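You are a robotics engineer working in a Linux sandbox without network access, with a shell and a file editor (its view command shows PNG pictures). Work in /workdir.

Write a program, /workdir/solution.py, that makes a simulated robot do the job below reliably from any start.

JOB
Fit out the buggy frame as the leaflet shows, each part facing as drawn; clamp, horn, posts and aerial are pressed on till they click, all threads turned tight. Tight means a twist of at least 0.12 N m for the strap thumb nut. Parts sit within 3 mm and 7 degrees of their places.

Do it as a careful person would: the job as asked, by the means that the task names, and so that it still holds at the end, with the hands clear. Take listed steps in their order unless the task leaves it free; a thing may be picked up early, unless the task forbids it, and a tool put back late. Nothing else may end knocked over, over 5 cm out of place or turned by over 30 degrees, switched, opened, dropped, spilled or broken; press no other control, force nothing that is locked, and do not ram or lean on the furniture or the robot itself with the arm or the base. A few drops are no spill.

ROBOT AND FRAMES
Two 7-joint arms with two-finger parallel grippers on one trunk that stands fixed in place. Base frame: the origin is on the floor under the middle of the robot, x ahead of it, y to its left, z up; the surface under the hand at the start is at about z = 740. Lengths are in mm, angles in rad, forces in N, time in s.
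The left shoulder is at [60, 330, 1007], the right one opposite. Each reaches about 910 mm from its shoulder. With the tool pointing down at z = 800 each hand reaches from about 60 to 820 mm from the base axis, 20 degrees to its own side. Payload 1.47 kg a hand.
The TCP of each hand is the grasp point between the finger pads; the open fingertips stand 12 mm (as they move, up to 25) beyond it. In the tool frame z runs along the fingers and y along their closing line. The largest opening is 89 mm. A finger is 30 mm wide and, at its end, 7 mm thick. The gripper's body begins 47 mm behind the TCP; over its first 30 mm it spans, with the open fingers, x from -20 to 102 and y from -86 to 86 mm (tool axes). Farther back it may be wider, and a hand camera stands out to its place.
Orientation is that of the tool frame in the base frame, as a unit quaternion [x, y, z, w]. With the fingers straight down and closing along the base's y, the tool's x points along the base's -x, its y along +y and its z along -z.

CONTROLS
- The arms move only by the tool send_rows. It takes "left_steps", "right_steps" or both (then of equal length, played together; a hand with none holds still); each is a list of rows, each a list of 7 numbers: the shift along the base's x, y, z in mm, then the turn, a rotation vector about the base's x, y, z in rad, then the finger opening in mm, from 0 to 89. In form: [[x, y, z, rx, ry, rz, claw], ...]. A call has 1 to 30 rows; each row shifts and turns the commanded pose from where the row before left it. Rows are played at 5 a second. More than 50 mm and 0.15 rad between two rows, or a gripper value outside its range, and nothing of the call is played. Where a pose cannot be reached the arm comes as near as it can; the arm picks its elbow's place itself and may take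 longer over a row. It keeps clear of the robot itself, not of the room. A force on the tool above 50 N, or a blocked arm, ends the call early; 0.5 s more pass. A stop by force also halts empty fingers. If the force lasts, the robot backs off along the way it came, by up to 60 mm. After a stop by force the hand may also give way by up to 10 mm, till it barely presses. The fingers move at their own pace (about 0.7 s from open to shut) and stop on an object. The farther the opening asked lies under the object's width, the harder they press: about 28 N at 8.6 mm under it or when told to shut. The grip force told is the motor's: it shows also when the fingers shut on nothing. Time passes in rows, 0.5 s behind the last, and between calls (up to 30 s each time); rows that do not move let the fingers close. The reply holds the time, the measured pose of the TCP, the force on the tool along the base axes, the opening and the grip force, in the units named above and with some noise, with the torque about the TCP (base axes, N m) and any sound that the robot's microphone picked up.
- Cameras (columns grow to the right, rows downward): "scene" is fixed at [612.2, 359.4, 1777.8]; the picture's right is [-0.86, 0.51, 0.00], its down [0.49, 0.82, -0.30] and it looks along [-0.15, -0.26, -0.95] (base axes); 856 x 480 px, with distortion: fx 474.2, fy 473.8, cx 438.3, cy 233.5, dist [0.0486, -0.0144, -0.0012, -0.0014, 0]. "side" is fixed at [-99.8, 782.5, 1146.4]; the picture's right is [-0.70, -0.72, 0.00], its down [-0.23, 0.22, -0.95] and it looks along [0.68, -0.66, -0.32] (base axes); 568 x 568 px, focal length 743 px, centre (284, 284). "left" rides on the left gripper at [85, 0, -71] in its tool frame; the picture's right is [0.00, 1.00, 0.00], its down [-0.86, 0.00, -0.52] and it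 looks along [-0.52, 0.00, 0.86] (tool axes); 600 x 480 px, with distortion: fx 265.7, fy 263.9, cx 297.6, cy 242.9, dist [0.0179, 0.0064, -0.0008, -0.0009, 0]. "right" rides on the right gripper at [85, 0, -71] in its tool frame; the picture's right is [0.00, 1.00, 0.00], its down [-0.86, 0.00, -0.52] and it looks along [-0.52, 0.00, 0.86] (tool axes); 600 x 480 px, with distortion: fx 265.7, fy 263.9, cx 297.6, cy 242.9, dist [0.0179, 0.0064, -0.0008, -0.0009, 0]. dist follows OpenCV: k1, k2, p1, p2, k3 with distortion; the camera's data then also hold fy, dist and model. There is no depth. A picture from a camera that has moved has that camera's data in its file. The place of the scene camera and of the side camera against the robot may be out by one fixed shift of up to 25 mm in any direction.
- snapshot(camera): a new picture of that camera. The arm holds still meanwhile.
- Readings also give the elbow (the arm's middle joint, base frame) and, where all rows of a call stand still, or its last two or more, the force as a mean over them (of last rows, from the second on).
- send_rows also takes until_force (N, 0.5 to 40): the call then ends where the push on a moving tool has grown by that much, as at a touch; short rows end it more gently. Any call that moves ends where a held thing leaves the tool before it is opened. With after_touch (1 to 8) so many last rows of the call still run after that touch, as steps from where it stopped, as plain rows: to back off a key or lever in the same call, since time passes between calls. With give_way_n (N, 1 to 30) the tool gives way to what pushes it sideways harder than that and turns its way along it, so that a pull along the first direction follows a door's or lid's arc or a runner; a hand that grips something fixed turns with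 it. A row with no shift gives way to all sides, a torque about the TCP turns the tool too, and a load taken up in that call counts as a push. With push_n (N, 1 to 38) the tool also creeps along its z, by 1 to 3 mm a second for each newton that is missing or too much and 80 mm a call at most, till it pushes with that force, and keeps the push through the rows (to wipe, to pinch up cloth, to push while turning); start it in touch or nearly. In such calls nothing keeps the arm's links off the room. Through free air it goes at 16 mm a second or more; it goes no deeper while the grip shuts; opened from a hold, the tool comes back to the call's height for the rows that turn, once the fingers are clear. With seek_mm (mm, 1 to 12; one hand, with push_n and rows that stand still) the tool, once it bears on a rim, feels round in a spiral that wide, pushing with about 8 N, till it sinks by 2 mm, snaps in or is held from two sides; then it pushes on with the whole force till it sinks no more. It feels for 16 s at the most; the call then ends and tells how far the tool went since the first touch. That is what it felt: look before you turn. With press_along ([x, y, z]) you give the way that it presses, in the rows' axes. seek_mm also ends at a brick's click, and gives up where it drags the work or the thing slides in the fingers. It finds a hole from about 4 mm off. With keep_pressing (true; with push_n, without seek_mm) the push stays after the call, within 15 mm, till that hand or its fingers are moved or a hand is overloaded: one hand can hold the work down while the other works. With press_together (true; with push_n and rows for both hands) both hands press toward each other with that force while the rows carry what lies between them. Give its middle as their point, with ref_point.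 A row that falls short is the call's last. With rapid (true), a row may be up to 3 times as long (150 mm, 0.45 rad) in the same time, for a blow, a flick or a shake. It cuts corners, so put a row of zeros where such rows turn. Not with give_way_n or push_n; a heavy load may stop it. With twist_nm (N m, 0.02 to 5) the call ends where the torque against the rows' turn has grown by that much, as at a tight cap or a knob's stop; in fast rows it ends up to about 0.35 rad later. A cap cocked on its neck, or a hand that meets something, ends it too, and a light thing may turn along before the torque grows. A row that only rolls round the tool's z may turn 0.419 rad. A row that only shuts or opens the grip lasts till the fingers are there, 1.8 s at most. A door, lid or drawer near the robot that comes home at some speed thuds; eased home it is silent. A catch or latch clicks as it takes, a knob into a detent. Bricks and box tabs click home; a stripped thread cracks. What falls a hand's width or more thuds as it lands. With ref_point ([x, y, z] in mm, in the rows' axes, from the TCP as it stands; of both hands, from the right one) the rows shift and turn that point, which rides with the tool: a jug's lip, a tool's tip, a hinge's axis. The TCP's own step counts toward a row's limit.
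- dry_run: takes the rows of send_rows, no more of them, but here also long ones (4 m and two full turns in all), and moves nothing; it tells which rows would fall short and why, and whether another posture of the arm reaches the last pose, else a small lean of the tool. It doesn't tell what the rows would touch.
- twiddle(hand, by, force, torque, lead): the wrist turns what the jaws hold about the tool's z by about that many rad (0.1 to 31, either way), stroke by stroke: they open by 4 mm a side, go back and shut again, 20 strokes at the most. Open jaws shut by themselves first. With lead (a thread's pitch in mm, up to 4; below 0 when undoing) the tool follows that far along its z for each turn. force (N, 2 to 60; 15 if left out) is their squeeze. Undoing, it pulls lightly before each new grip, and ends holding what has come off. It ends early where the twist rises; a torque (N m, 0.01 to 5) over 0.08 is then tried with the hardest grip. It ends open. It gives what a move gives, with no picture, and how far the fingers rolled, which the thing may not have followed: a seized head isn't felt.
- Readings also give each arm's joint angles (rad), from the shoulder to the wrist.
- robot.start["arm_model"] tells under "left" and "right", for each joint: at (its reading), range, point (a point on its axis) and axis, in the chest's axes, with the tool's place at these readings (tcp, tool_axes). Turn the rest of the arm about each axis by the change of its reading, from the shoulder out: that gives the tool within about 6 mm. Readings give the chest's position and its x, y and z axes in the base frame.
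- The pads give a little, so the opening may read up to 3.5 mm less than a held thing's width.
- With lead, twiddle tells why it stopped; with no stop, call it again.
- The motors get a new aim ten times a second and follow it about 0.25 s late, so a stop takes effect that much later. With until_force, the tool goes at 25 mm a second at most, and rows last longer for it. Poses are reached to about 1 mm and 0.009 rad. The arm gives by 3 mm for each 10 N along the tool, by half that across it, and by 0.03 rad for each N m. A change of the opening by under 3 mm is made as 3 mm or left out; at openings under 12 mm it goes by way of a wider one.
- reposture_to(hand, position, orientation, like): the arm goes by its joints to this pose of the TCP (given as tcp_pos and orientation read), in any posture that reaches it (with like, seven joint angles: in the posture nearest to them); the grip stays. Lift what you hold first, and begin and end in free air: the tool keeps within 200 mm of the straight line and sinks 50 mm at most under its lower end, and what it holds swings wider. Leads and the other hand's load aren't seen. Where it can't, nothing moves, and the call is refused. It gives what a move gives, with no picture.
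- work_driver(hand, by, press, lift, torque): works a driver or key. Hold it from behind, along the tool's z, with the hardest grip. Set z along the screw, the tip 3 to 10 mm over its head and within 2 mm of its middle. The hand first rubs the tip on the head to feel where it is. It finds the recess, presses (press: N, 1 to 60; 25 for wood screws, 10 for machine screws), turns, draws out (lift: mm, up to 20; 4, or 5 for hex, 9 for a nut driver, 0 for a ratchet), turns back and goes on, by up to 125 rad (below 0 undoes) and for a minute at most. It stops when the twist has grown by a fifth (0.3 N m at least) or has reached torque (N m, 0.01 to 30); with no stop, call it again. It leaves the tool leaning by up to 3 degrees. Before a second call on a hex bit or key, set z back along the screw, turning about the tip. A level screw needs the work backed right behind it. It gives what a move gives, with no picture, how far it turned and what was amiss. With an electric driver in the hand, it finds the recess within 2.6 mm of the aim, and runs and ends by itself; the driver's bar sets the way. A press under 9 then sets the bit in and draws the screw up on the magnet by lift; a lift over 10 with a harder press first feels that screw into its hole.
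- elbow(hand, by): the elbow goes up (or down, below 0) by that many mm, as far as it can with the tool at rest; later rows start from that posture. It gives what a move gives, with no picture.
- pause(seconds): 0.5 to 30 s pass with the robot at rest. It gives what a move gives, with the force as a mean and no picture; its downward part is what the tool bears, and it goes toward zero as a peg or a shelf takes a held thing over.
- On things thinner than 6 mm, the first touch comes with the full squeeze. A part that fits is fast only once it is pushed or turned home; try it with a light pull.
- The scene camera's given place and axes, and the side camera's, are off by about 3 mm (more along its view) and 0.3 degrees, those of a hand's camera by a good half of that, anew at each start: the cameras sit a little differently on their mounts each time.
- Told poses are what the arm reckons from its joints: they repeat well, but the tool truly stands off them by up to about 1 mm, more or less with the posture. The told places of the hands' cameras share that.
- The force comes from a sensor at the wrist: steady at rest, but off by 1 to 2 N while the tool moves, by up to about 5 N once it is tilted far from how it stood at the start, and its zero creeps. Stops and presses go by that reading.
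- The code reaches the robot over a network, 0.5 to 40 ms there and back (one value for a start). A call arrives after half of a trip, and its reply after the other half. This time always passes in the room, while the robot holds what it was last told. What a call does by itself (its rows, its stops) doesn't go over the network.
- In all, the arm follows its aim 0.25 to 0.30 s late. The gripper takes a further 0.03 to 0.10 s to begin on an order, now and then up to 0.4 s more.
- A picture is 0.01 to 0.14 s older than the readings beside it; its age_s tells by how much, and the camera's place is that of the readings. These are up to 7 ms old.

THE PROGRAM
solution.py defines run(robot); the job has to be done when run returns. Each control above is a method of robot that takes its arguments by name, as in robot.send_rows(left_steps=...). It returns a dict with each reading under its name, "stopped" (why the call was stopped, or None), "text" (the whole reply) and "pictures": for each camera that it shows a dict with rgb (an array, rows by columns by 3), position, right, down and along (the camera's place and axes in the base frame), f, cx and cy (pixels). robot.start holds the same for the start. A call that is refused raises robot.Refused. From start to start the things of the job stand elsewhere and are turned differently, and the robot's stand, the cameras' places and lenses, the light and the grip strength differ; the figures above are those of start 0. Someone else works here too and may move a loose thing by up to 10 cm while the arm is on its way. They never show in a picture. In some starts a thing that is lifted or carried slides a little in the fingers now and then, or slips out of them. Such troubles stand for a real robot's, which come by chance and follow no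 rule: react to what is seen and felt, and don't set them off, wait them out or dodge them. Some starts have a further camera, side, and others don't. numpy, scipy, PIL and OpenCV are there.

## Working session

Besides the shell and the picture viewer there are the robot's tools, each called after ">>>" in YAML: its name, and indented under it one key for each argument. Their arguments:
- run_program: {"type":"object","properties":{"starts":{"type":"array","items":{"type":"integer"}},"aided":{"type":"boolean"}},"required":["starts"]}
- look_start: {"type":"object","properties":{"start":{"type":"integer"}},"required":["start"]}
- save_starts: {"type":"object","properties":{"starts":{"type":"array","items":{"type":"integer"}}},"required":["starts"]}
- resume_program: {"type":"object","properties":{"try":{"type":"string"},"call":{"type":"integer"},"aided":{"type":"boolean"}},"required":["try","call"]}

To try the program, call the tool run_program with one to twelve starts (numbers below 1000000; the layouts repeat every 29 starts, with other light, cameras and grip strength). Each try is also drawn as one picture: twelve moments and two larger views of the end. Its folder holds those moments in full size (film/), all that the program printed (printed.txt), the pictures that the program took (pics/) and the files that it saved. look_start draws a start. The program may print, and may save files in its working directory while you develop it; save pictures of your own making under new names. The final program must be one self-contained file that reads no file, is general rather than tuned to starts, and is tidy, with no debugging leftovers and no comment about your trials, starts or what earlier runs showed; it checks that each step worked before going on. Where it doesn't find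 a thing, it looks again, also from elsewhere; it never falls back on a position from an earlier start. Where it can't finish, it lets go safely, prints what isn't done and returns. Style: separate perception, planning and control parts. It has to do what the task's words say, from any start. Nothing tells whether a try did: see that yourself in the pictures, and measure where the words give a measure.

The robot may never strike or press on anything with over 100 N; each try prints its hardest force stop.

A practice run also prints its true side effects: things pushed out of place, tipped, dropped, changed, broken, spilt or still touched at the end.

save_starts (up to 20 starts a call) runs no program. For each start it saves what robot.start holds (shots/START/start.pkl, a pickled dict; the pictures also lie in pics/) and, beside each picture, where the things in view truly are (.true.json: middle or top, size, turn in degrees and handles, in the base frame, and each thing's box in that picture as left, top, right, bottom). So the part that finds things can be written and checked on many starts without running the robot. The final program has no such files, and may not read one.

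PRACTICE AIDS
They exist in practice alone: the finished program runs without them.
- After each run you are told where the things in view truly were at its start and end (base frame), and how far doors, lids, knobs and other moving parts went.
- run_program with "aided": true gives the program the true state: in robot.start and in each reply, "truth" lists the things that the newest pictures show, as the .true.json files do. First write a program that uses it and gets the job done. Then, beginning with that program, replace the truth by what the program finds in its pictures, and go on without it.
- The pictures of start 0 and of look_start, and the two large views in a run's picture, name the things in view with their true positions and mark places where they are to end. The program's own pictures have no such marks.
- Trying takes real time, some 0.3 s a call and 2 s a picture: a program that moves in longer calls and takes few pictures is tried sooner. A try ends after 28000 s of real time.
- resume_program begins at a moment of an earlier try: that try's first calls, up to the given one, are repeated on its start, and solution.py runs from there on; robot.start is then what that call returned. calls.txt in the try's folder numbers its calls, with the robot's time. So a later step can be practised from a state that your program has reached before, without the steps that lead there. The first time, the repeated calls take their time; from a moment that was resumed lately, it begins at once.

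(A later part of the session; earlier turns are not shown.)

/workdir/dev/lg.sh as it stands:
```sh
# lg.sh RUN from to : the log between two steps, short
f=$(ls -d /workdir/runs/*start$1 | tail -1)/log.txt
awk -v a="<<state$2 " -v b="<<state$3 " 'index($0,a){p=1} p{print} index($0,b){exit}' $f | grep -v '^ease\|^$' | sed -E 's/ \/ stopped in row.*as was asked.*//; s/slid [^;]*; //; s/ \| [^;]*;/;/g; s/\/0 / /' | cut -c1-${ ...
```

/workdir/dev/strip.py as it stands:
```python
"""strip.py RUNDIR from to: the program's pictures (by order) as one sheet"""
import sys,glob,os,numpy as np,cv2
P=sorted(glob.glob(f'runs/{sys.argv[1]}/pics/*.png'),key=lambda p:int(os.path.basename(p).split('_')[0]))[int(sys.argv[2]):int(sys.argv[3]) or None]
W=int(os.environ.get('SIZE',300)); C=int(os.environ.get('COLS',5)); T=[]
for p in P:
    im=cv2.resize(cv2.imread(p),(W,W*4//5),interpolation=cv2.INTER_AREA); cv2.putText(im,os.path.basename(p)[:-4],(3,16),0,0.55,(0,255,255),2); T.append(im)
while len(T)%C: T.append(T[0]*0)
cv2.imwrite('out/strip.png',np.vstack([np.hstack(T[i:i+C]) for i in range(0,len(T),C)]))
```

```bash
cd /workdir; W=200 bash dev/lg.sh 208 15 16; echo; W=170 bash dev/lg.sh 208 4 5 | head -16; echo; W=200 bash dev/lg.sh 205 5 6 | sed -n '/last True/,/not home/p' | head -12; grep -h -B3 'fell short' runs/043_start209/log.txt | cut -c1-330
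```

```text
<<state15 call 731 clock 1337.3 real 1806 cpu 170>>
#144 lying 0.79 2.1 4.5 0.1; 
== aerial: right w3.0 last True square True cost 4.4 t=1340.1 [20, 19] grip 3.2 False
weight 0.3 #145 held 0.79 -0.5 -0.0 -0.0; 
#146 frame 0.63 -0.3 -2.8 -0.3; held 0.93 0.9 0.0 -0.0; 
#147 frame 0.59 0.1 -0.2 0.0; held 0.93 0.5 -0.1 -0.0; 
#148 frame 0.64 0.4 0.2 0.0; held 0.90 0.5 0.0 -0.0; 
over [-0.1  0.9] rubs 4.8 down [-0.6  1.5  3.8]
(3N -0.2) (6N -0.4) (10N -0.8) (13N -1.0) (16N -1.1) (20N -1.2) (24N -1.3) (28N -2.8) (29N -4.4) (32N -5.5) (32N -5.4) (35N -5.4) (36N -5.4) (39N -5.5) (40N -5.5) press [ 0.5 -0.5 -5.5] [-6.3, -4.0, 4
!! aerial: the aerial does not click (call 770)
still 3.2 #149 held 0.75 -1.6 -0.2 -0.0; 
put [ 0.2 -0.1 -1.9]
#150 #151 rests 0.9 [-0.  0.  1.] 
#152 lying 0.85 -0.1 0.3 -0.0; 
== aerial: right w3.0 last True square True cost 4.5 t=1405.0 [20, 19] grip 3.2 False
weight 0.3 #153 held 0.90 0.1 -0.0 -0.0; 
#154 frame 0.66 -0.3 -0.1 -0.2; held 0.93 1.0 0.1 -0.0; 
#155 frame 0.60 0.1 -0.3 -0.0; held 0.90 0.9 -0.1 -0.0; 
#156 frame 0.63 0.1 0.3 0.0; held 0.90 0.6 -0.0 -0.0; 
#157 frame 0.60 -0.1 0.2 0.0; held 0.87 0.4 0.0 -0.0; 
over [-0.2  0.2] down [-0.3  1.1  3.4]
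(3N -0.3) (7N -0.9) (10N -1.1) (13N -1.4) (18N -1.5) (22N -1.5) (26N -1.6) (28N -3.4) (29N -5.4) (33N -5.4) (36N -5.4) (37N -5.4) (38N -5.4) (40N -5.4) press [ 0.3 -0.2 -5.4] [-6.2, -4.3, 40.3] False
!! aerial: the aerial does not click (call 823)
still 3.2 #158 held 0.51 -1.6 0.2 -0.0; 
put [-0.4  0.2 -2. ]
#159 #160 rests 0.89 [-0.  0.  1.] 
#161 lying 0.83 -0.2 0.7 0.0; 
== aerial: right w3.0 last True square True cost 4.5 t=1463.3 [20, 19] grip 3.2 False
weight 0.2 #162 held 0.88 -0.2 0.0 -0.0; 
#163 frame 0.62 -0.5 -1.1 -0.6; held 0.93 1.0 -0.0 -0.0; 
#164 frame 0.58 0.4 -0.2 0.1; held 0.93 1.0 -0.0 -0.0; 
#165 frame 0.61 0.1 0.6 0.1; held 0.90 0.7 -0.0 -0.0; 
#166 frame 0.62 -0.2 0.2 0.0; held 0.89 0.4 -0.0 -0.0; 
over [0.  0.7] down [-0.6  0.8  3.8]
(3N -0.2) (6N -0.4) (10N -1.0) (13N -1.1) (17N -1.2) (21N -1.2) (25N -1.3) (28N -1.3) (32N -1.4) (34N -1.4) (36N -1.4) (38N -1.5) (32N -6.4) (34N -6.4) (36N -6.5) (38N -6.5) press [ 0.5 -0.5 -6.5] [-4
!! aerial: the aerial does not click (call 882)
still 3.2 #167 held 0.80 -2.3 0.1 -0.0; 
put [-0.3  0.1 -2.4]
#168 #169 rests 0.9 [-0.  0.  1.] 
#170 lying 0.84 -0.5 0.7 -0.0; 
== aerial: right w3.0 last True square True cost 4.5 t=1525.1 [20, 19] grip 3.2 False
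weight -0.1 #171 held 0.90 -0.0 0.0 -0.0; 
#172 frame 0.62 -0.3 -0.4 0.7; held 0.90 0.9 0.1 -0.0; 
#173 frame 0.57 0.1 -0.2 -0.0; held 0.93 1.0 -0.1 -0.0; 
#174 frame 0.63 0.2 0.1 0.0; held 0.90 0.6 -0.0 -0.0; 
#175 frame 0.62 0.0 0.2 -0.0; held 0.87 0.4 0.0 -0.0; 
over [ 0.  -0.2] down [-0.6  0.8  3. ]
(3N -0.2) (7N -0.5) (10N -0.7) (13N -1.0) (18N -1.2) (22N -1.2) (26N -1.3) (28N -2.4) (28N -4.4) (30N -5.5) (33N -5.6) (36N -5.6) (38N -5.6) (38N -5.6) (42N -5.6) press [ 0.5 -0.4 -5.6] [-6.5, -4.8, 4
!! aerial: the aerial does not click (call 938)
still 3.2 #176 held 0.67 -1.9 -0.2 -0.0; 
put [-0.8 -0.6 -2.1]
#177 #178 rests 0.9 [-0.  0.  1.] 
#179 lying 0.84 -0.5 0.6 -0.0; 
== aerial: right w3.0 last True square True cost 4.5 t=1585.9 [20, 19] grip 3.2 False
weight 0.0 #180 held 0.79 -0.3 -0.0 -0.0; 
#181 frame 0.62 -0.2 -0.7 -0.4; held 0.93 0.7 0.0 -0.0; 
#182 frame 0.54 0.3 0.3 0.1; held 0.93 0.5 -0.0 -0.0; 
#183 frame 0.60 -0.0 -0.1 0.0; held 0.93 0.3 -0.0 -0.0; 
over [-0.2 -0.5] down [-0.4  0.6  3.1]
(3N -0.4) (8N -0.7) (10N -0.8) (14N -1.0) (17N -2.2 click) (21N -2.2 click) press [-0.9  1.2 -2.2] [-6.3, 1.4, 21.1] True
#184 frame 0.76 -0.1 0.6 -0.2; 
<<state16 call 988 clock 1616.8 real 2238 cpu 186>>

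<<state4 call 179 clock 266.1 real 383 cpu 46>>
#47 #48 studied 0.79 -0.1 -0.9 0.1; TRUE [1.  1.  0.4] tilt 90/90 yaw -1.0/79
#49 lying 0.82 -0.6 0.5 -0.1; TRUE [1.6 0.5 0.4] tilt 90/90 yaw -1.0/78
#50 lying 0.74 0.1 -0.3 -0.0; TRUE [1.6 0.8 0.5] tilt 90/90 yaw -1.0/79
#51 lying 0.79 1.8 0.5 -0.0; TRUE [-0.3  0.3  0.5] tilt 90/90 yaw -1.0/79
== horn: left w33.0 last False square False cost 9.6 t=312.9 [15, 15] grip 0.0 True
missed by [0.3 0.5 5.8]
!! horn: the fingers missed the horn (call 201)
#52 hunted horn [ 586. -221.  746.] 0.81
#53 #54 studied True 0.77 TRUE [0.4 0.5 0.4] tilt 90/90 yaw 2.0/83
#55 #56 studied 0.79 0.4 -0.4 -0.0; TRUE [0.  0.8 0.4] tilt 90/90 yaw 2.0/83
#57 lying 0.82 -0.7 0.8 -0.0; TRUE [0.7 0.  0.5] tilt 90/90 yaw 2.0/83
== horn: right w27.0 last False square False cost 9.4 t=378.1 [15, 15] grip 0.0 False
missed by [1.8 0.4 3.2]
!! horn: the fingers missed the horn (call 227)
#58 hunted horn [ 588. -219.  746.] 0.83

== clamp: left w59.6 last True square True cost 0.5 t=435.6 [0, 0] grip 60.0 False
weight 0.3 #66 held 0.66 -0.8 -0.4 0.0; TRUE [-0.4 -0.5  1. ] tilt 0 yaw 120.0/120
#67 frame 0.67 -1.0 1.1 -0.2; held 0.55 -0.7 -0.1 1.3; TRUE [-0.5 -1.6  2.4] tilt 1/1 yaw -90.0/-90
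#68 frame 0.68 0.1 0.0 -0.0; held 0.51 -0.4 -0.0 0.0; TRUE [-0.4 -2.3  2.5] tilt 1/1 yaw -91.0/-90
#69 frame 0.65 0.1 0.1 -0.0; held 0.44 0.0 0.0 0.0; TRUE [-0.3 -2.3  2.5] tilt 1 yaw -91.0/-90
over [0.2 0. ] down [0.2 0.5 3.7]
(4N -0.1) (8N -0.2) (10N -0.5) press [-0.3  0.1 -0.5] [-2.2, 3.1, 10.3] False
#70 frame 0.71 -0.2 -0.2 -0.1; seated 0.52 -1.3 -2.1 -0.0; TRUE [ 1.3  0.8 -1.5] tilt 0 yaw -91.0/-91
#71 seated 0.72 -0.6 -0.1 -3.1; TRUE [ 0.6 -1.3  1.5] tilt 0/1 yaw -91.0/-90
#72 frame 0.54 -0.5 0.2 0.1; TRUE [ 0.6 -1.3  1.5] tilt 0/1 yaw -91.0/-90
!! clamp: the clamp is not home (call 317)
== clamp: right w59.6 last True square True cost 1.2 t=497.1 [1, 0] grip 60.4 False
over [-2.9 -3.6] down [-2.7 -3.3  9.5]
short [629. 188. 835.] [ 0.22 -0.   -0.98] [625. 183. 834.] 0.01 [ 0.79  1.3  -0.03  0.42 -0.15  1.26  0.84] right hand out of reach, approached as far as the arm can: row 1 (row 1: the arm is stretched; short by 7.0 mm and 0.017 rad)

!! tall stay: the right hand fell short (call 492)
```

```bash
cd /workdir; sed -n '/<<state15/,/<<state16/p' runs/043_start208/log.txt | grep -o '^weight.*\|^#[0-9]* frame.*\|^still.*' | sed -E 's/frame [^;]*; //' | cut -c1-80 | head -12; for f in runs/04[13]*/log.txt; do echo -n "${f:5:12} "; sed -n '/== aerial/,/press/p' $f | head -12 | grep -o '^== aerial: [a-z]* \|\[[0-9]*, [0-9]*\] grip\|held [^;]*;\|down \[[^]]*\]\|) press.*' | sed -E 's/held ([0-9.]+)[^ ]* ([^ ]+) [^ ]+ ([^ ]+) \| [^ ]+ ([^ ]+) [^;]*;/x\2 r\4/; s/\) press.*\] //; s/== aerial: //; s/ grip//; s/down \[.* ([^ ]+) *\]/d\1/' | tr '\n' ' '; echo; done; python3 dev/strip.py 043_start208 153 159
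```

```text
weight 0.3 #145 held 0.79 -0.5 -0.0 -0.0 | 0.0 -0.9 0.0; 
#146 held 0.93 0.9 0.0 -0.0 | 0.1 -2.2 -0.1; 
#147 held 0.93 0.5 -0.1 -0.0 | 0.1 -1.0 -0.0; 
#148 held 0.90 0.5 0.0 -0.0 | -0.0 -1.1 0.0; 
still 3.2 #149 held 0.75 -1.6 -0.2 -0.0 | 0.2 -3.2 -0.0; 
weight 0.3 #153 held 0.90 0.1 -0.0 -0.0 | 0.1 -0.2 -0.0; 
#154 held 0.93 1.0 0.1 -0.0 | -0.1 -2.5 0.0; 
#155 held 0.90 0.9 -0.1 -0.0 | 0.1 -2.0 -0.0; 
#156 held 0.90 0.6 -0.0 -0.0 | 0.0 -1.5 0.0; 
#157 held 0.87 0.4 0.0 -0.0 | 0.0 -0.8 0.0; 
still 3.2 #158 held 0.51 -1.6 0.2 -0.0 | -0.2 -3.7 0.0; 
weight 0.2 #162 held 0.88 -0.2 0.0 -0.0 | 0.1 0.3 -0.0; 
041_start184 right  [20, 20] x0.5 r0.1 x0.1 r0.1 x-0.0 r0.1 d2.7 True 
041_start185 right  [20, 20] x1.4 r-0.8 x0.1 r-0.3 x0.3 r-0.4 d1.5 True 
041_start186 right  [20, 20] x0.6 r0.0 x1.3 r-0.6 x0.2 r-0.2 d4.8 d4.9 d10. d9.8 d4.8 d10. d8.5 d9.8 
041_start187 right  [20, 20] x2.6 r-3.6 x0.1 r0.1 x0.1 r-0.2 x0.1 r-0.1 d1.8 True 
041_start188 right  [20, 20] x2.7 r-4.3 x0.1 r-0.0 x-0.0 r-0.1 d2. True 
041_start189 
041_start190 right  [20, 20] x0.6 r-0.2 x-0.2 r0.3 x0.1 r0.2 d1.1 True 
041_start191 right  [20, 20] x-0.0 r0.6 x-0.2 r0.6 x0.0 r0.1 d1.9 True 
041_start192 right  [20, 20] x0.1 r0.2 x0.2 r0.1 x-0.1 r-0.0 d4.2 True 
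041_start193 right  [20, 20] x1.2 r-2.4 x0.3 r-0.5 x0.2 r-0.2 x0.1 r-0.2 d1.8 True 
043_start195 right  [20, 20] x0.8 r0.5 x0.3 r0.1 x-1.3 r-0.5 d0.1 True 
043_start199 
043_start200 right  [20, 20] x-0.4 r2.6 x-0.3 r0.9 x-0.1 r0.3 d6.6 d2.5 True 
043_start204 right  [20, 20] x0.3 r-1.3 x0.1 r-0.2 x0.1 r0.1 d0.9 True 
043_start205 right  [20, 20] x0.6 r-0.2 x0.0 r0.0 x0.1 r-0.1 d0.6 True 
043_start206 
043_start207 right  [20, 20] x1.2 r-0.6 x-0.0 r0.1 x-0.1 r0.1 d1. True 
043_start208 right  [20, 19] x-0.5 r-0.9 x0.9 r-2.2 x0.5 r-1.0 x0.5 r-1.1 d3.8 False right  [20, 19] x0.1 r-0.2 x1.0 r-2.5 x0.9 r-2.0 x0.6 r-1.5 
043_start209 right  [20, 20] x0.8 r0.4 x0.1 r0.0 x0.0 r-0.0 d2.2 True 
043_start210 
```

```bash
cd /workdir; SIZE=600 COLS=2 python3 dev/strip.py 043_start208 156 158; cat dev/m.py | head -30
```

```text
"""m.py RUN:n:name ... crops round things"""
from lib import *
ims=[];R={}
for a in sys.argv[1:]:
    run,n,name=a.split(':'); r=R.setdefault(run,None) or Run(run); R[run]=r; n=int(n); v=r.view(n)
    T=[t for t in r.looks[n]['truth'] if t['name']==TRUE[name.replace('_',' ')]]; p=np.array(min(T,key=lambda t:np.linalg.norm(v.tool[:3,3]-t['centre']))['centre'])
    c=v.project(p[None])[0] if hasattr(v,'project') else None
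    h=int(os.environ.get('H',70)); im=cv2.getRectSubPix(np.clip(255*(np.clip(v.rgb[...,::-1],0,255)/255)**0.75,0,255).astype(np.uint8),(2*h,2*h),tuple(map(float,c)))
    im=cv2.resize(im,(320,320),interpolation=cv2.INTER_CUBIC); cv2.putText(im,a[4:],(2,12),0,0.45,(255,255,0),1); ims.append(im)
cv2.imwrite('/workdir/out/m1.png',tile(ims,min(len(ims),4),320))
```

```bash
cd /workdir; ls; wc -l dev/src/*; ls runs | tail -15
```

```text
dev
out
pics
runs
shots
solution.py
start0
   216 dev/src/a_geometry.py
   283 dev/src/b_models.py
   274 dev/src/c_vision.py
   466 dev/src/d_search.py
   486 dev/src/e_planning.py
   722 dev/src/f_control.py
  2447 total
042_start199
042_start200
042_start201
042_start202
042_start203
043_start195
043_start199
043_start200
043_start204
043_start205
043_start206
043_start207
043_start208
043_start209
043_start210
```

```bash
cd /workdir; cat dev/src/f_control*
```

```text
# ======================================================================================
# Control
# ======================================================================================

TABLE = 740.0
TIGHT = 0.18  # N m, the twist that the thumb nuts are turned to
PITCH = 1.0   # mm, of their thread
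RUN_DOWN = 27  # rad that a started nut turns at least before it bears on the strap
PRESS = 40    # N, the most that a clicking part is pushed with
SETTLE = 8    # N, a push that a part does not yet slide in the fingers under
# Where a part is tried round its seat if it does not go in at once.
SPOTS = [1.1 * np.array([i + j / 2, 0.9 * j, 0]) for i in range(-3, 4) for j in range(-3, 4)]


class Mishap(Exception):
    """A move or a check went wrong; the step can be tried anew."""


# A picture that the reckoning cannot cope with is dealt with like a mishap.
TROUBLES = (Mishap, ArithmeticError, LookupError, ValueError, cv2.error)


class Hand:
    """One arm with its gripper and camera."""

    def __init__(self, robot, side):
        self.robot, self.side = robot, side
        self.out = 1 if side == "left" else -1
        self.arm, self.camera = Arm(robot.start, side), Camera()
        self.thing = self.hold = self.width = None  # what it holds, its pose in the tool's axes, its width
        self.square = False                         # whether that grip is good for seating the thing
        self.parked = self.clicked = False
        self.claw = 89.0
        self.read(robot.start)

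    def read(self, reply):
        self.reply = reply
        orientation = Rotation.from_quat(reply[self.side + "_orientation"])
        self.tool = pose(reply[self.side + "_tcp_pos"], orientation.as_matrix())
        self.angles = np.array(reply[self.side + "_joint angles"])
        self.opening = reply[self.side + "_opening"]
        self.load = reply[self.side + "_contact_force"][2]
        self.clicked |= any(sound in str(reply.get("heard")) for sound in ("snap", "click"))
        if self.thing:
            self.thing.place = self.tool @ self.hold

    def order(self, control, **arguments):
        """Uses one of the robot's controls; tells why it stopped early, if it did."""
        try:
            self.read(getattr(self.robot, control)(**arguments))
        except self.robot.Refused as refusal:
            raise Mishap(f"the robot refused: {refusal}") from refusal
        return self.reply["stopped"]

    @property
    def slipped(self):
        """Whether the fingers have shut much farther than on the thing that they should hold."""
        return self.thing is not None and self.opening < self.width - min(6, self.width / 2)

    def rows(self, tools):
        return [[*(b[:3, 3] - a[:3, 3]), *rotvec_of(b[:3, :3] @ a[:3, :3].T), self.claw]
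                for a, b in zip([self.tool] + tools, tools)]

    def can_follow(self, tools):
        """Whether the robot reckons that the arm gets through these poses."""
        rows = self.rows(tools[::-1][::len(tools) // 30 + 1][::-1])
        try:
            return "fall short" not in self.robot.dry_run(**{self.side + "_steps": rows})["text"]
        except self.robot.Refused:
            return False

    def play(self, tools, claw=None, **options):
        """Goes through poses of the tool, one for each row; tells why it stopped early, if it did."""
        self.claw = self.claw if claw is None else float(np.clip(claw, 0, 89))
        self.parked = False
        rows = self.rows(tools)
        for first in range(0, len(rows), 30):
            stopped = self.order("send_rows", **{self.side + "_steps": rows[first:first + 30]}, **options)
            if self.slipped:
                raise Mishap(f"the {self.thing.name} slipped")
            if stopped:
                return stopped
        return None

    def follow(self, tools, claw=None):
        """Goes through poses in free air and comes to rest at the last one."""
        stopped = self.play(tools + tools[-1:], claw)
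        if stopped:
            raise Mishap(f"the {self.side} hand was {stopped}")
        if np.linalg.norm(self.tool[:3, 3] - tools[-1][:3, 3]) > 6 or angle_between(self.tool, tools[-1]) > 0.06:
            note("short", tools[-1][:3, 3].round(), tools[-1][:3, 2].round(2), self.tool[:3, 3].round(), round(angle_between(self.tool, tools[-1]), 2), self.angles.round(2), brief(self.reply))  # DEV
            raise Mishap(f"the {self.side} hand fell short")

    def go(self, goal, claw=None, step=30):
        self.follow(between(self.tool, goal, step=step) or [goal], claw)

    def feel(self, goal, force, step):
        """Goes to a pose till it touches; tells whether it did."""
        return bool(self.play(between(self.tool, goal, step=step) or [goal], until_force=force))

    def hover(self, goal):
        """Goes to a pose close by, and corrects what the joints' friction leaves."""
        for _ in range(3):
            self.go(goal)
            if np.linalg.norm(self.tool[:2, 3] - goal[:2, 3]) < 0.35:
                break

    def press(self, force, depth):
        """Presses down from a touch till just after a click, with that force at most and no deeper than depth.

        The arm gives outward under such a load, so the aim leans inward, and any drift is steered out.
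        """
        start = aim = self.tool[:3, 3]
        unloaded, down = self.load, 0.17 * unit((self.arm.shoulder - start) * (1, 1, 0)) - Z
        for _ in range(16):
            last = self.clicked
            step = (3 if self.load < unloaded + 30 else 1.5) * down + (start - self.tool[:3, 3]) * (0.7, 0.7, 0)
            aim = aim + step
            if self.play([shifted(self.tool, step)] * 2):
                return
            note(f"({self.load:.0f}N {self.tool[2, 3] - start[2]:.1f}{' click' * self.clicked})", end=" ")  # DEV
            if last or self.load > unloaded + force or self.tool[2, 3] < start[2] - depth:
                break
        note("press", (self.tool[:3, 3] - start).round(1), self.reply[self.side + "_contact_force"], self.clicked)  # DEV
        self.play([shifted(self.tool, share * (self.tool[:3, 3] - aim)) for share in (0.4, 0.8, 1, 1)])

    def start_thread(self):
        """Gives the held nut its first turn under a light push; tells by a light pull whether it has taken."""
        pushing, axis = shifted(self.tool, -2.5 * Z), self.thing.middle
        turns = [turned(pushing, -angle * Z, axis) for angle in np.linspace(0, 2.5, 20)]
        self.play(turns + [shifted(turns[-1], 2.1 * Z)] * 2)
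        resting, unloaded = self.tool, self.load
        self.play([shifted(resting, 3 * Z)] * 3)
        taken = self.load < unloaded - 2
        note("pull", taken, round(self.load - unloaded, 1), (self.tool[:3, 3] - resting[:3, 3]).round(1), (resting[:3, 3] - pushing[:3, 3] - 2.5 * Z).round(1))  # DEV
        if taken:
            self.play([shifted(self.tool, -3 * Z)] * 2)
        return taken

    def grip(self, claw):
        self.play([self.tool] * 2, claw)

    def still_holds(self):
        """Shuts the fingers anew on the held thing; tells whether it is still between them."""
        self.order("send_rows", **{self.side + "_steps": [[0] * 7] * 2})
        note("still", self.opening, end=" ")  # DEV
        if self.opening < self.width - 3.5:
            self.width, self.square = self.opening + 1, False
        return self.opening > 1.5

    def look(self):
        picture = self.robot.snapshot(camera=self.side)["pictures"][self.side]
        return View(picture, self.camera, self.tool, self.opening)

    def raise_elbow(self):
        if 0.5 < abs(self.angles[2]) < np.pi - 0.5:
            self.order("elbow", hand=self.side, by=150)


class Lookout:
    """Takes the hands about, and keeps the scene up to date with their cameras."""

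    # Where the left hand looks from at first: place, yaw and lean. The right one mirrors it.
    SURVEY = [((340, 130, 980), 0, 0), ((340, 390, 980), 0.6, 0), ((540, 300, 1000), 1.57, 0),
              ((540, 50, 1000), 1.57, 0), ((590, 130, 1040), 3.14, 0.42), ((590, 400, 1040), 3.14, 0.42)]

    def __init__(self, robot):
        self.robot = robot
        self.hands = {side: Hand(robot, side) for side in ("left", "right")}
        self.scene = None

    @property
    def holder(self):
        return next((hand for hand in self.hands.values() if hand.thing), None)

    def travel(self, hand, goal, claw=None):
        for other in self.hands.values():
            if other is not hand:
                self.park(other)
        self.move(hand, goal, claw)

    def route(self, hand, goal, claw=None):
        """The best way to a pose, and whether the arm can follow it."""
        if self.scene is None:
            winding = hand.arm.winding(hand.tool, hand.angles, goal, hand.arm.solve(goal[None])[0][0])
            return between(hand.tool, goal, winding) or [goal], True
        load = few_points(hand.thing.kind.shape, hand.hold, 150) if hand.thing else None
        openings = [hand.opening] if claw is None or abs(claw - hand.opening) < 3 else [hand.opening, claw]
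        choices = ways(hand.arm, hand.tool, hand.angles, goal, openings, load, Terrain(self.scene, hand.thing))
        best = next(choices)
        good = next(filter(hand.can_follow, itertools.chain([best], itertools.islice(choices, 14))), None)
        note(*["route", good is not None] * (good is not best), end=" " * (good is not best))  # DEV
        return good or best, good is not None

    def unwind(self, hand):
        """Takes a hand high up before its shoulder, and the arm into its usual posture."""
        x, y, _ = hand.tool[:3, 3]
        high = tool_pose((np.clip(x, 380, 480), hand.out * max(hand.out * y, 80), 1020), lean_and_yaw(hand.tool)[1])
        hand.play(self.route(hand, high)[0])
        if hand.tool[2, 3] > 900:
            with contextlib.suppress(Mishap):
                hand.order("reposture_to", hand=hand.side, position=list(high[:3, 3]),
                           orientation=list(Rotation.from_matrix(high[:3, :3]).as_quat()),
                           like=list(hand.arm.solve(high[None])[0][0]))
        note("unwound", hand.angles.round(2), brief(hand.reply))  # DEV

    def move(self, hand, goal, claw=None):
        hand.raise_elbow()
        tools, good = self.route(hand, goal, claw)
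        if not good or (abs(hand.angles[2]) > 1.4 and not hand.thing):
            self.unwind(hand)
            tools, _ = self.route(hand, goal, claw)
        try:
            hand.follow(tools, claw)
        except Mishap:
            if not hand.slipped:
                hand.arm.barred.append(goal)
            raise

    def park(self, hand):
        if not hand.parked:
            yaw = hand.out * np.clip(hand.out * lean_and_yaw(hand.tool)[1], 0.7, 3.0)
            self.move(hand, tool_pose(PARK * (1, hand.out, 1), yaw))
            hand.parked = True

    def survey(self):
        """Looks the table over with both hands and finds the things on it; again, from elsewhere, if need be."""
        views = []
        for aside in (0, 40, 80):
            for hand in self.hands.values():
                own = []
                for (x, y, z), yaw, lean in self.SURVEY:
                    self.travel(hand, tool_pose((x, (y + aside) * hand.out, z), yaw * hand.out, -lean * Y), 89)
                    own.append(hand.look())
                hand.camera.calibrate(own)
                views += own
            self.scene = Scene(views, TABLE)
            self.scene.take_stock(views)
            if self.scene.named("frame"):
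                return
        raise Mishap("the frame is not found")

    def look_at(self, point, distance, earlier=()):
        """A view of a point, if a hand can get one; a hand that holds something keeps the turn."""
        hands = [self.holder] if self.holder else self.hands.values()
        for farther in (0, 60):
            hand, tool = vantage(hands, Terrain(self.scene, hands[0].thing if self.holder else None), point,
                                 distance + farther, [view.eye for view in earlier])
            if hand:
                self.travel(hand, tool, None if hand.thing else 89)
                return [hand.look()]
        return []

    def look_twice(self, point):
        """Two close views of a point, from different sides."""
        views = self.look_at(point, 170)
        return views + self.look_at(point, 170, views)

    def sightings(self, name):
        """What may be a missing thing: round where it was lost, then all round the frame, the faint ones last."""
        scene = self.scene
        middle = np.r_[scene.named("frame")[0].middle[:2], scene.level]
        lost = [np.r_[place[:2], scene.level] for place in scene.lost.get(name, [])]
        points = [middle + (x, y, 0) for x in (-220, -30, 160) for y in (-350, -120, 110, 340)]
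        points.sort(key=lambda point: np.linalg.norm(point - (lost or [middle])[-1]))
        region = ROUGH.grown(scene.top, 24) * ROUGH.around(middle, 540) * (scene.unknown < scene.level + 60)
        region *= np.abs(ROUGH.centres[..., 1] - middle[1]) < 470
        for place in lost:
            if sum(np.linalg.norm(place - other) < 15 for other in lost) > 2:
                region *= 1 - ROUGH.around(place, 25)
        views, faint = [], []
        for point, clear in [(point, 0.35) for point in 3 * lost[-1:]] + [(point, 0.5) for point in points]:
            views = views[-2:] + self.look_at(point, 250, views[-2:])
            if views:
                scene.review(views[-1], point)
                for thing in scene.spot([name], views[-1:], region * ROUGH.around(point, 220), 0.35, usual=False):
                    if thing.score > clear:
                        region *= 1 - ROUGH.around(thing.middle, 12)
                        yield thing
                    else:
                        faint.append(thing)
        for thing in sorted(faint, key=lambda thing: -thing.score):
            if region[ROUGH.index(thing.middle)]:
                region *= 1 - ROUGH.around(thing.middle, 20)
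                yield thing

    def hunt(self, name):
        """Finds a missing thing: the first sighting that close views bear out, or else the likeliest one."""
        studied = []
        for thing in self.sightings(name):
            note("hunted", name, thing.middle.round(), round(thing.score, 2))  # DEV
            self.scene.things.append(thing)
            try:
                views = self.look_twice(thing.middle)
                studied += [thing] if views and self.scene.refit(thing, views) else []
            finally:
                self.scene.things.remove(thing)
            note("studied", thing in studied, round(thing.score, 2), true_places(self, thing))  # DEV
            if thing in studied and thing.score > 0.52:
                break
        if not studied:
            raise Mishap(f"the {name} is not found")
        self.scene.add([max(studied, key=lambda thing: thing.score)])

    def study(self, thing):
        """Fits a thing that may lean to two close views."""
< truncated lines 309-411 >
...      if least < hand.opening < leg.width + 2.5:
                off = carry(inverse(hand.tool), goal[:3, 3]) * (1, 0, 1)
                hand.thing, hand.hold = thing, pose(off) @ inverse(leg.grip)
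                hand.width, hand.square = leg.width if leg.square else hand.opening + 1, leg.square
                if not leg.square:  # the fingers have drawn it to their middle
                    hand.hold[1, 3] -= carry(hand.hold, thing.kind.shape.middle)[1]
                return hand, unloaded
            hand.grip(wide)
        note("missed by", (hand.tool[:3, 3] - goal[:3, 3]).round(1))  # DEV
        self.shunned.append(goal)
        self.scene.forget(thing)
        hand.go(hand.tool @ pose(-60 * Z))
        raise Mishap(f"the fingers missed the {thing.name}")

    def pick(self, thing, leg):
        """Grips a thing, lifts it and measures how it is held."""
        hand, unloaded = self.grasp(thing, leg)
        gripping = hand.tool
        hand.go(shifted(gripping, 16 * Z), step=6)
        note(f"weight {unloaded - hand.load:.1f}", end=" ")  # DEV
        if unloaded - hand.load > thing.kind.weight + 2:
            self.shunned.append(gripping)
            hand.go(gripping, step=6)
            self.let_go(hand)
            self.check_frame(hand.look(), thing.middle, 3)
            raise Mishap(f"something else comes up with the {thing.name}")
        hand.go(shifted(gripping, 45 * Z))
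        self.check_hold(hand, hand.look())

    def let_go(self, hand):
        """Opens a little till the thing is at rest, then as far as there is room, and backs off."""
        room = Terrain(self.scene, hand.thing).room(hand.tool, hand.width)
        hand.thing = None
        hand.play([hand.tool] * 6, hand.width + 3)
        if room > RELEASE:
            hand.grip(hand.width + room)
        hand.play([hand.tool @ pose(-back * Z) for back in (5, 15, 35, 60, 60)])

    def put(self, hand, target):
        """Sets the held thing down on the table."""
        self.travel(hand, shifted(target, 30 * Z) @ inverse(hand.hold))
        view = hand.look()
        self.scene.review(view, hand.thing.middle, hand.thing)
        self.check_hold(hand, view)
        goal = target @ inverse(hand.hold)
        if not hand.feel(shifted(goal, 6 * Z), 5, 4):
            hand.feel(shifted(goal, -2 * Z), 3, 1)
        note("put", (hand.tool[:3, 3] - goal[:3, 3]).round(1))  # DEV
        self.let_go(hand)

    def put_aside(self, hand, target):
        """Sets the held thing down on the table, and looks how it came to rest."""
        thing = hand.thing
        self.put(hand, target)
        self.scene.forget(thing)
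        views = self.look_twice(thing.middle)
        for found in self.scene.find([thing.name], views, ROUGH.around(thing.middle, 50), 0.55, usual=False):
            self.scene.refit(found, views)
            self.scene.lost[thing.name].pop()
            note("rests", round(found.score, 2), found.place[2, :3].round(2), true_places(self, found))  # DEV


class Job(Handler):
    """Fits the parts one after the other."""

    def aim(self, hand, step, variant, play):
        """Measures the frame and the held thing in one view; gives the tool's pose that seats the thing."""
        view = hand.look()
        if not self.check_frame(view, self.scene.seat(step)[:3, 3], play) and play > 1:
            self.find_frame()
            raise Mishap("the frame is not where it was")
        self.check_hold(hand, view)
        return self.scene.seat(step) @ variant @ inverse(hand.hold)

    def align(self, hand, step, variant):
        """Brings the held thing right over its seat; gives the tool's pose that seats it."""
        self.travel(hand, shifted(self.scene.seat(step) @ variant, (step.entry + 25) * Z) @ inverse(hand.hold))
        goal = self.aim(hand, step, variant, 3)
        for _ in range(3):
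            hand.go(shifted(goal, (step.entry + 4) * Z))
            goal = self.aim(hand, step, variant, 0.5)
            if np.linalg.norm(hand.tool[:2, 3] - goal[:2, 3]) < 0.8 and angle_between(hand.tool, goal) < 0.02:
                break
        return goal

    @staticmethod
    def probe(hand, step, goal):
        """Lowers the held thing at its seat, and then round it, till it sinks in; tells whether it did."""
        sunk = {None: 3, "click": 0.65 * step.entry, "thread": step.entry - 0.7}[step.fastening]
        spots = np.array(SPOTS) @ turn(Z * lean_and_yaw(goal)[1]).T
        least, best = np.inf, np.zeros(3)
        for _ in range(13):
            number = np.argmin(np.linalg.norm(spots - best, axis=1) + 0.5 * np.linalg.norm(spots, axis=1))
            spot, spots = spots[number], np.delete(spots, number, 0)
            hand.hover(shifted(goal, spot + (step.entry + 3) * Z))
            note("over", (hand.tool[:2, 3] - goal[:2, 3]).round(1), end=" ")  # DEV
            hand.feel(shifted(goal, spot - 8 * Z), 3.5, 1.5)
            if sunk < hand.tool[2, 3] - goal[2, 3] < step.entry - 0.5:  # it is partly in, and may only rub
                note("rubs", round(hand.tool[2, 3] - goal[2, 3], 1), end=" ")  # DEV
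                hand.feel(shifted(hand.tool, -8 * Z), 4, 1.5)
            height = hand.tool[2, 3] - goal[2, 3]
            note("down", (hand.tool[:3, 3] - goal[:3, 3]).round(1))  # DEV
            if height < sunk or hand.clicked:
                return True
            if height > step.entry + 2.2:  # it meets the rim too early, so it has slid down in the fingers
                hand.hold = inverse(hand.tool) @ shifted(hand.thing.place, (step.entry - height - 1) * Z)
                break
            if height < least - 0.6:
                least, best = height, spot
            hand.go(shifted(hand.tool, (step.entry + 3 - height) * Z), step=6)
        return False

    def lower(self, hand, step, variant):
        """Lowers the held thing into its seat; gives the tool's pose that would have it home."""
        for _ in range(2):
            if step.fastening == "thread":  # the wrist needs room for the nut's first turn
                wrist = hand.arm.solve((self.scene.seat(step) @ variant @ inverse(hand.hold))[None])[0][0, 6]
                variant = variant @ flat_pose(0, 0, 0, max(wrist - 0.2, 0))
            goal = self.align(hand, step, variant)
            if self.probe(hand, step, goal) and (step.fastening != "thread" or hand.start_thread()):
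                return goal
            hand.go(shifted(hand.tool, 15 * Z), step=6)
        hand.square = False
        self.shunned.append(goal)
        raise Mishap(f"the {step.name} does not go into its seat")

    def tighten(self, hand, step):
        """Turns the nut in the fingers down its stud; tells whether it went all the way and is tight."""
        nut, rolled = hand.thing, 0.0
        hand.thing, hand.claw = None, hand.width + 8
        for _ in range(5):
            stopped = hand.order("twiddle", hand=hand.side, by=31, force=15, torque=TIGHT, lead=PITCH)
            note("twiddled", (hand.tool[:3, 3] - self.scene.seat(step)[:3, 3]).round(1), brief(hand.reply))  # DEV
            rolled += hand.reply["fingers rolled"]
            if "torque" in str(stopped) and rolled > RUN_DOWN:
                hand.thing = nut
                self.let_go(hand)
                return True
            self.check_frame(hand.look(), nut.middle, 2)
            nut.place = self.scene.seat(step)
            hand.feel(tool_pose(nut.place[:3, 3] + (fingertip(hand.width) + 2.2) * Z,
                                lean_and_yaw(hand.tool)[1]), 4, 1.5)
        for _ in range(4):  # it binds: take it off again
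            stopped = hand.order("twiddle", hand=hand.side, by=-31, force=15, torque=2 * TIGHT, lead=-PITCH)
            note("undone", (hand.tool[:3, 3] - self.scene.seat(step)[:3, 3]).round(1), hand.opening, brief(hand.reply))  # DEV
            if hand.opening < hand.width + 2:
                hand.thing, hand.claw, hand.square = nut, 0, False
                hand.go(shifted(hand.tool, 30 * Z), step=6)
                break
        return False

    def press_crown(self, hand, step):
        """Presses a part home with the tips of the shut fingers."""
        tool = over_crown(hand.arm, carry(self.scene.seat(step), step.crown))
        self.travel(hand, shifted(tool, 35 * Z), 0)
        hand.hover(shifted(tool, (step.entry + 3) * Z))
        hand.feel(shifted(tool, -3 * Z), 3, 1.5)
        note("on crown", (hand.tool[:3, 3] - tool[:3, 3]).round(1))  # DEV
        hand.press(PRESS, 6)
        hand.play([shifted(hand.tool, rise * Z) for rise in (10, 25, 40)])
        hand.grip(60)

    def confirm(self, views, thing, step, height=0.0):
        """Measures a thing that was let go on its seat, so high over it; tells whether it sits right.

        A part that is yet to be pressed home may lean.
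        """
        self.check_frame(views[0], thing.middle, 3)
        seat = shifted(self.scene.seat(step), height * Z)
        for least in (0.5, 0.0):
            thing.place = seat
            seen = self.scene.refit(thing, views)
            off, lean, twist = thing.misfit(seat)
            note_fit("seated", Fit(thing.place, thing.score * seen), seat, thing.middle); note(true_places(self, thing))  # DEV
            if seen and thing.score > least and off < 2.2 and twist < 0.075 and lean < (0.2 if step.crown else 0.08):
                return True
            if least:
                views = views + self.look_at(thing.middle, 170, views)
        if not seen:
            self.lose(thing, views)
        return False

    def seat(self, hand, target, step):
        """Sets the held thing into its seat and makes it fast."""
        thing, hand.clicked = hand.thing, False
        goal = self.lower(hand, step, inverse(self.scene.seat(step)) @ target)
        if step.fastening == "thread":
            done = self.tighten(hand, step)
        elif step.crown:
            hand.press(SETTLE, step.entry)
            height = np.clip(hand.tool[2, 3] - goal[2, 3], 1, 3)
            self.let_go(hand)
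            if not hand.clicked and self.confirm([hand.look()], thing, step, height):
                self.press_crown(hand, step)
            done = hand.clicked
        elif step.fastening == "click":
            hand.press(PRESS, 9)
            if not hand.clicked:  # it may only stand on the pin, and would fall
                hand.square = False
                hand.go(shifted(hand.tool, 15 * Z), step=6)
                raise Mishap(f"the {thing.name} does not click")
            self.let_go(hand)
            done = True
        else:
            self.let_go(hand)
            done = self.confirm([hand.look()], thing, step)
        thing.seated = done
        if step.fastening:
            if done:
                thing.place = self.scene.seat(step)
            self.check_frame(hand.look(), thing.middle, 3)
            note(true_places(self, thing))  # DEV
        if not done:
            raise Mishap(f"the {thing.name} is not home")

    def straighten(self, thing, step):
        """Sets a part upright that leans in its slot."""
        hand, _ = self.grasp(thing, self.approach(thing, step))
        goal = thing.nearest(self.scene.seat(step)) @ inverse(hand.hold)
        hand.play(between(hand.tool, shifted(goal, 1.5 * Z), step=1.5), until_force=6)
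        hand.feel(shifted(goal, -2 * Z), 3, 1)
        self.let_go(hand)

    def advance(self, step):
        """Takes a step's part one leg on its way."""
        if self.holder:
            leg = self.plan(self.holder.thing, step)
        else:
            if all(thing.seated for thing in self.scene.named(step.name)):
                self.hunt(step.name)
            thing = min((thing for thing in self.scene.named(step.name) if not thing.seated),
                        key=lambda thing: np.linalg.norm(thing.middle - self.scene.seat(step)[:3, 3]))
            leg = self.approach(thing, step)
            self.pick(thing, leg)
        if leg.last:
            self.seat(self.holder, leg.target, step)
        else:
            self.put_aside(self.holder, leg.target)

    def fitted(self, step):
        """The thing that is in a step's seat, if there is one."""
        return next((thing for thing in self.scene.named(step.name)
                     if thing.seated and thing.misfit(self.scene.seat(step))[0] < 10), None)

    def recover(self, step, mishap):
        """Tells of a mishap, and gives up a thing that has left the fingers with it."""
        print(f"{step.name}: {mishap}")
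        note(*[__import__("traceback").format_exc()] * (not isinstance(mishap, Mishap)), end="")  # DEV
        if (hand := self.holder) and not hand.still_holds():
            self.scene.forget(hand.thing)
            hand.thing = None

    def fit(self, step):
        """Takes a step's part to its seat, anew after each mishap."""
        self.shunned = []
        for hand in self.hands.values():
            hand.arm.barred = []
        for _ in range(18):
            try:
                self.advance(step)
            except TROUBLES as mishap:
                self.recover(step, mishap)
            if self.fitted(step):
                return
        raise Mishap(f"the {step.name} could not be fitted")

    def recheck(self, step):
        """Sees to it that a part which stands loosely in its slot has stayed upright."""
        for _ in range(4):
            thing = self.fitted(step)
            try:
                views = self.look_at(thing.middle, 170)
                if not views or self.confirm(views, thing, step):
                    return
                self.straighten(thing, step)
                thing.place = self.scene.seat(step)
            except TROUBLES as mishap:
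                thing.seated = False
                self.recover(step, mishap)
                self.fit(step)
        raise Mishap(f"the {step.name} does not stay upright")

    def withdraw(self):
        """Puts down what is still held, and takes both hands clear."""
        for _ in range(3):
            try:
                if hand := self.holder:
                    leg = Planner(self.hands, self.scene, hand.thing, grips="skew").plan()
                    if leg and hand.still_holds():
                        self.put(hand, leg.target)
                    hand.thing = None
                for hand in self.hands.values():
                    self.park(hand)
                return
            except TROUBLES as mishap:
                print(f"withdrawing: {mishap}")


def run(robot):
    job = Job(robot)
    tasks = [(job.fit, step) for step in STEPS] + [(job.recheck, step) for step in STEPS if step.name in STAYS]
    try:
        job.survey()
        while tasks:
            task, step = tasks[0]
            task(step)
            tasks.pop(0)
    except TROUBLES as mishap:
        print(f"Giving up: {mishap}.")
    job.withdraw()
    undone = dict.fromkeys(step.name for _, step in tasks)
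    print(f"Not done: {', '.join(undone)}." if undone else "All parts are fitted.")
```

```bash
cd /workdir; sed -n 305,415p dev/src/f_control.py
```

```text
        self.scene.add([max(studied, key=lambda thing: thing.score)])

    def study(self, thing):
        """Fits a thing that may lean to two close views."""
        views = self.look_twice(thing.middle)
        before = thing.place  # DEV
        if views and not self.scene.refit(thing, views):
            self.lose(thing, views)
        note_fit("studied", Fit(thing.place, thing.score), before, thing.middle); note(true_places(self, thing))  # DEV

    def lose(self, thing, views):
        """Gives up a thing's place, and looks for it in the views round there."""
        self.scene.forget(thing)
        self.scene.find([thing.name], views, ROUGH.around(thing.middle, 130), 0.6)
        raise Mishap(f"the {thing.name} is not where it was")

    def check_frame(self, view, near, play):
        """Brings the frame's pose up to date from a close view; tells whether that shows it."""
        frame = self.scene.named("frame")[0]
        fit = fit_pose(frame.kind.shape, frame.place, [view], play * np.array([1, 1, 0.2, 0.001, 0.001, 0.006]),
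                       [view.gripper + self.scene.bodies(frame)], pivot=carry(inverse(frame.place), near),
                       reach=int(3 + 4 * play))
        note_fit("frame", fit, frame.place, near)  # DEV
        if fit.share > 0.3:
            self.scene.move_frame(fit.place)
        return fit.share > 0.3

    def find_frame(self):
        """Looks for the frame from high above."""
        frame = self.scene.named("frame")[0]
        found = search("frame", frame.kind.rests, self.look_at(frame.middle, 300), ROUGH.around(frame.middle, 170),
                       np.full(ROUGH.size, self.scene.level), [], 4)
        if found and found[0].score > 0.3:
            note_fit("found frame", Fit(found[0].place, found[0].score), frame.place, frame.middle)  # DEV
            self.scene.move_frame(found[0].place)

    def check_hold(self, hand, view):
        """Measures how the held thing lies in the fingers, in which it may have slid down or tipped."""
        thing, pads = hand.thing, (fingertip(hand.opening) - 6) * Z
        fit = fit_held(thing, view, carry(hand.tool, pads), self.scene.bodies(thing))
        note_fit("held", Fit(inverse(hand.tool) @ fit.place, fit.share), hand.hold, pads)  # DEV
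        hold = inverse(hand.tool) @ fit.place
        tipped = angle_between(hold, hand.hold) > 0.2
        slid = np.linalg.norm(carry(hold @ inverse(hand.hold), pads) - pads) > 2.8
        if fit.share > 0.3:
            hand.hold, thing.place = hold, fit.place
        note(true_places(self, thing))  # DEV
        if hand.square and (tipped or fit.share < 0.15):
            hand.square = False
            raise Mishap(f"the {thing.name} is no longer square in the fingers")
        if fit.share > 0.3 and (tipped or slid):
            raise Mishap(f"the {thing.name} moved in the fingers")


class Handler(Lookout):
    """Picks things up and puts them down."""

    def __init__(self, robot):
        super().__init__(robot)
        self.shunned = []  # poses of the tool that went wrong with the present part

    def plan(self, thing, step):
        """The next leg for a thing, lying or held."""
        for grips in ("square", "skew", "cramped")[bool(self.holder and not self.holder.square):]:
            if leg := Planner(self.hands, self.scene, thing, step, self.shunned, grips).plan():
                return leg
        if not self.holder:
            self.scene.forget(thing)
        raise Mishap(f"there is no way to take the {thing.name} to its seat")

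    def approach(self, thing, step):
        """Brings a hand over the thing and measures where that lies; gives the leg to go with it."""
        if self.scene.unsettled(thing):
            self.study(thing)
        leg = self.plan(thing, step)
        for _ in range(4):
            hand, before = self.hands[leg.side], thing.place
            over, terrain = leg.source @ leg.grip @ pose(-60 * Z), Terrain(self.scene, thing)
            claws = np.minimum(leg.width + np.array([34, 24, PLAY, 6]), 89)
            self.travel(hand, over, next((c for c in claws if terrain.gaps(over[None], c) > 4), claws[-1]))
            view = hand.look()
            self.scene.review(view, thing.middle, thing)
            if not self.scene.refit(thing, [view]):
                self.lose(thing, [view])
            note_fit("lying", Fit(thing.place, thing.score), before, thing.middle); note(true_places(self, thing))  # DEV
            leg.source = thing.place @ inverse(before) @ leg.source
            if (np.linalg.norm(thing.place[:3, 3] - before[:3, 3]) < 12 and angle_between(thing.place, before) < 0.2
                    and Terrain(self.scene, thing).room(leg.source @ leg.grip, leg.width)):
                return leg
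            leg = self.plan(thing, step)
        raise Mishap(f"no grip on the {thing.name} holds good")

    def grasp(self, thing, leg):
        """Goes down to a thing and grips it; gives the hand, and the load that it felt while empty."""
        hand, goal = self.hands[leg.side], leg.source @ leg.grip
        note(f"== {thing.name}: {leg.side} w{leg.width:.1f} last {leg.last} square {leg.square} cost {leg.cost:.1f} t={hand.reply['clock']}", [round(np.degrees(np.arccos(np.clip(-(p @ leg.grip)[2, 2], -1, 1)))) for p in (leg.source, leg.target)], end=" ")  # DEV
        wide = leg.width + Terrain(self.scene, thing).room(goal, leg.width)
        hand.go(goal @ pose(-45 * Z), wide)
        unloaded = hand.load
        touched = hand.feel(goal, 4, 4)
        if np.linalg.norm(hand.tool[:3, 3] - goal[:3, 3]) < 3:
            if touched:
                hand.go(shifted(hand.tool, 0.8 * Z))
            hand.grip(0)
            note("grip", hand.opening, touched)  # DEV
            least = leg.width - min(4, leg.width / 2) if leg.square else 2
            if least < hand.opening < leg.width + 2.5:
                off = carry(inverse(hand.tool), goal[:3, 3]) * (1, 0, 1)
                hand.thing, hand.hold = thing, pose(off) @ inverse(leg.grip)
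                hand.width, hand.square = leg.width if leg.square else hand.opening + 1, leg.square
                if not leg.square:  # the fingers have drawn it to their middle
```

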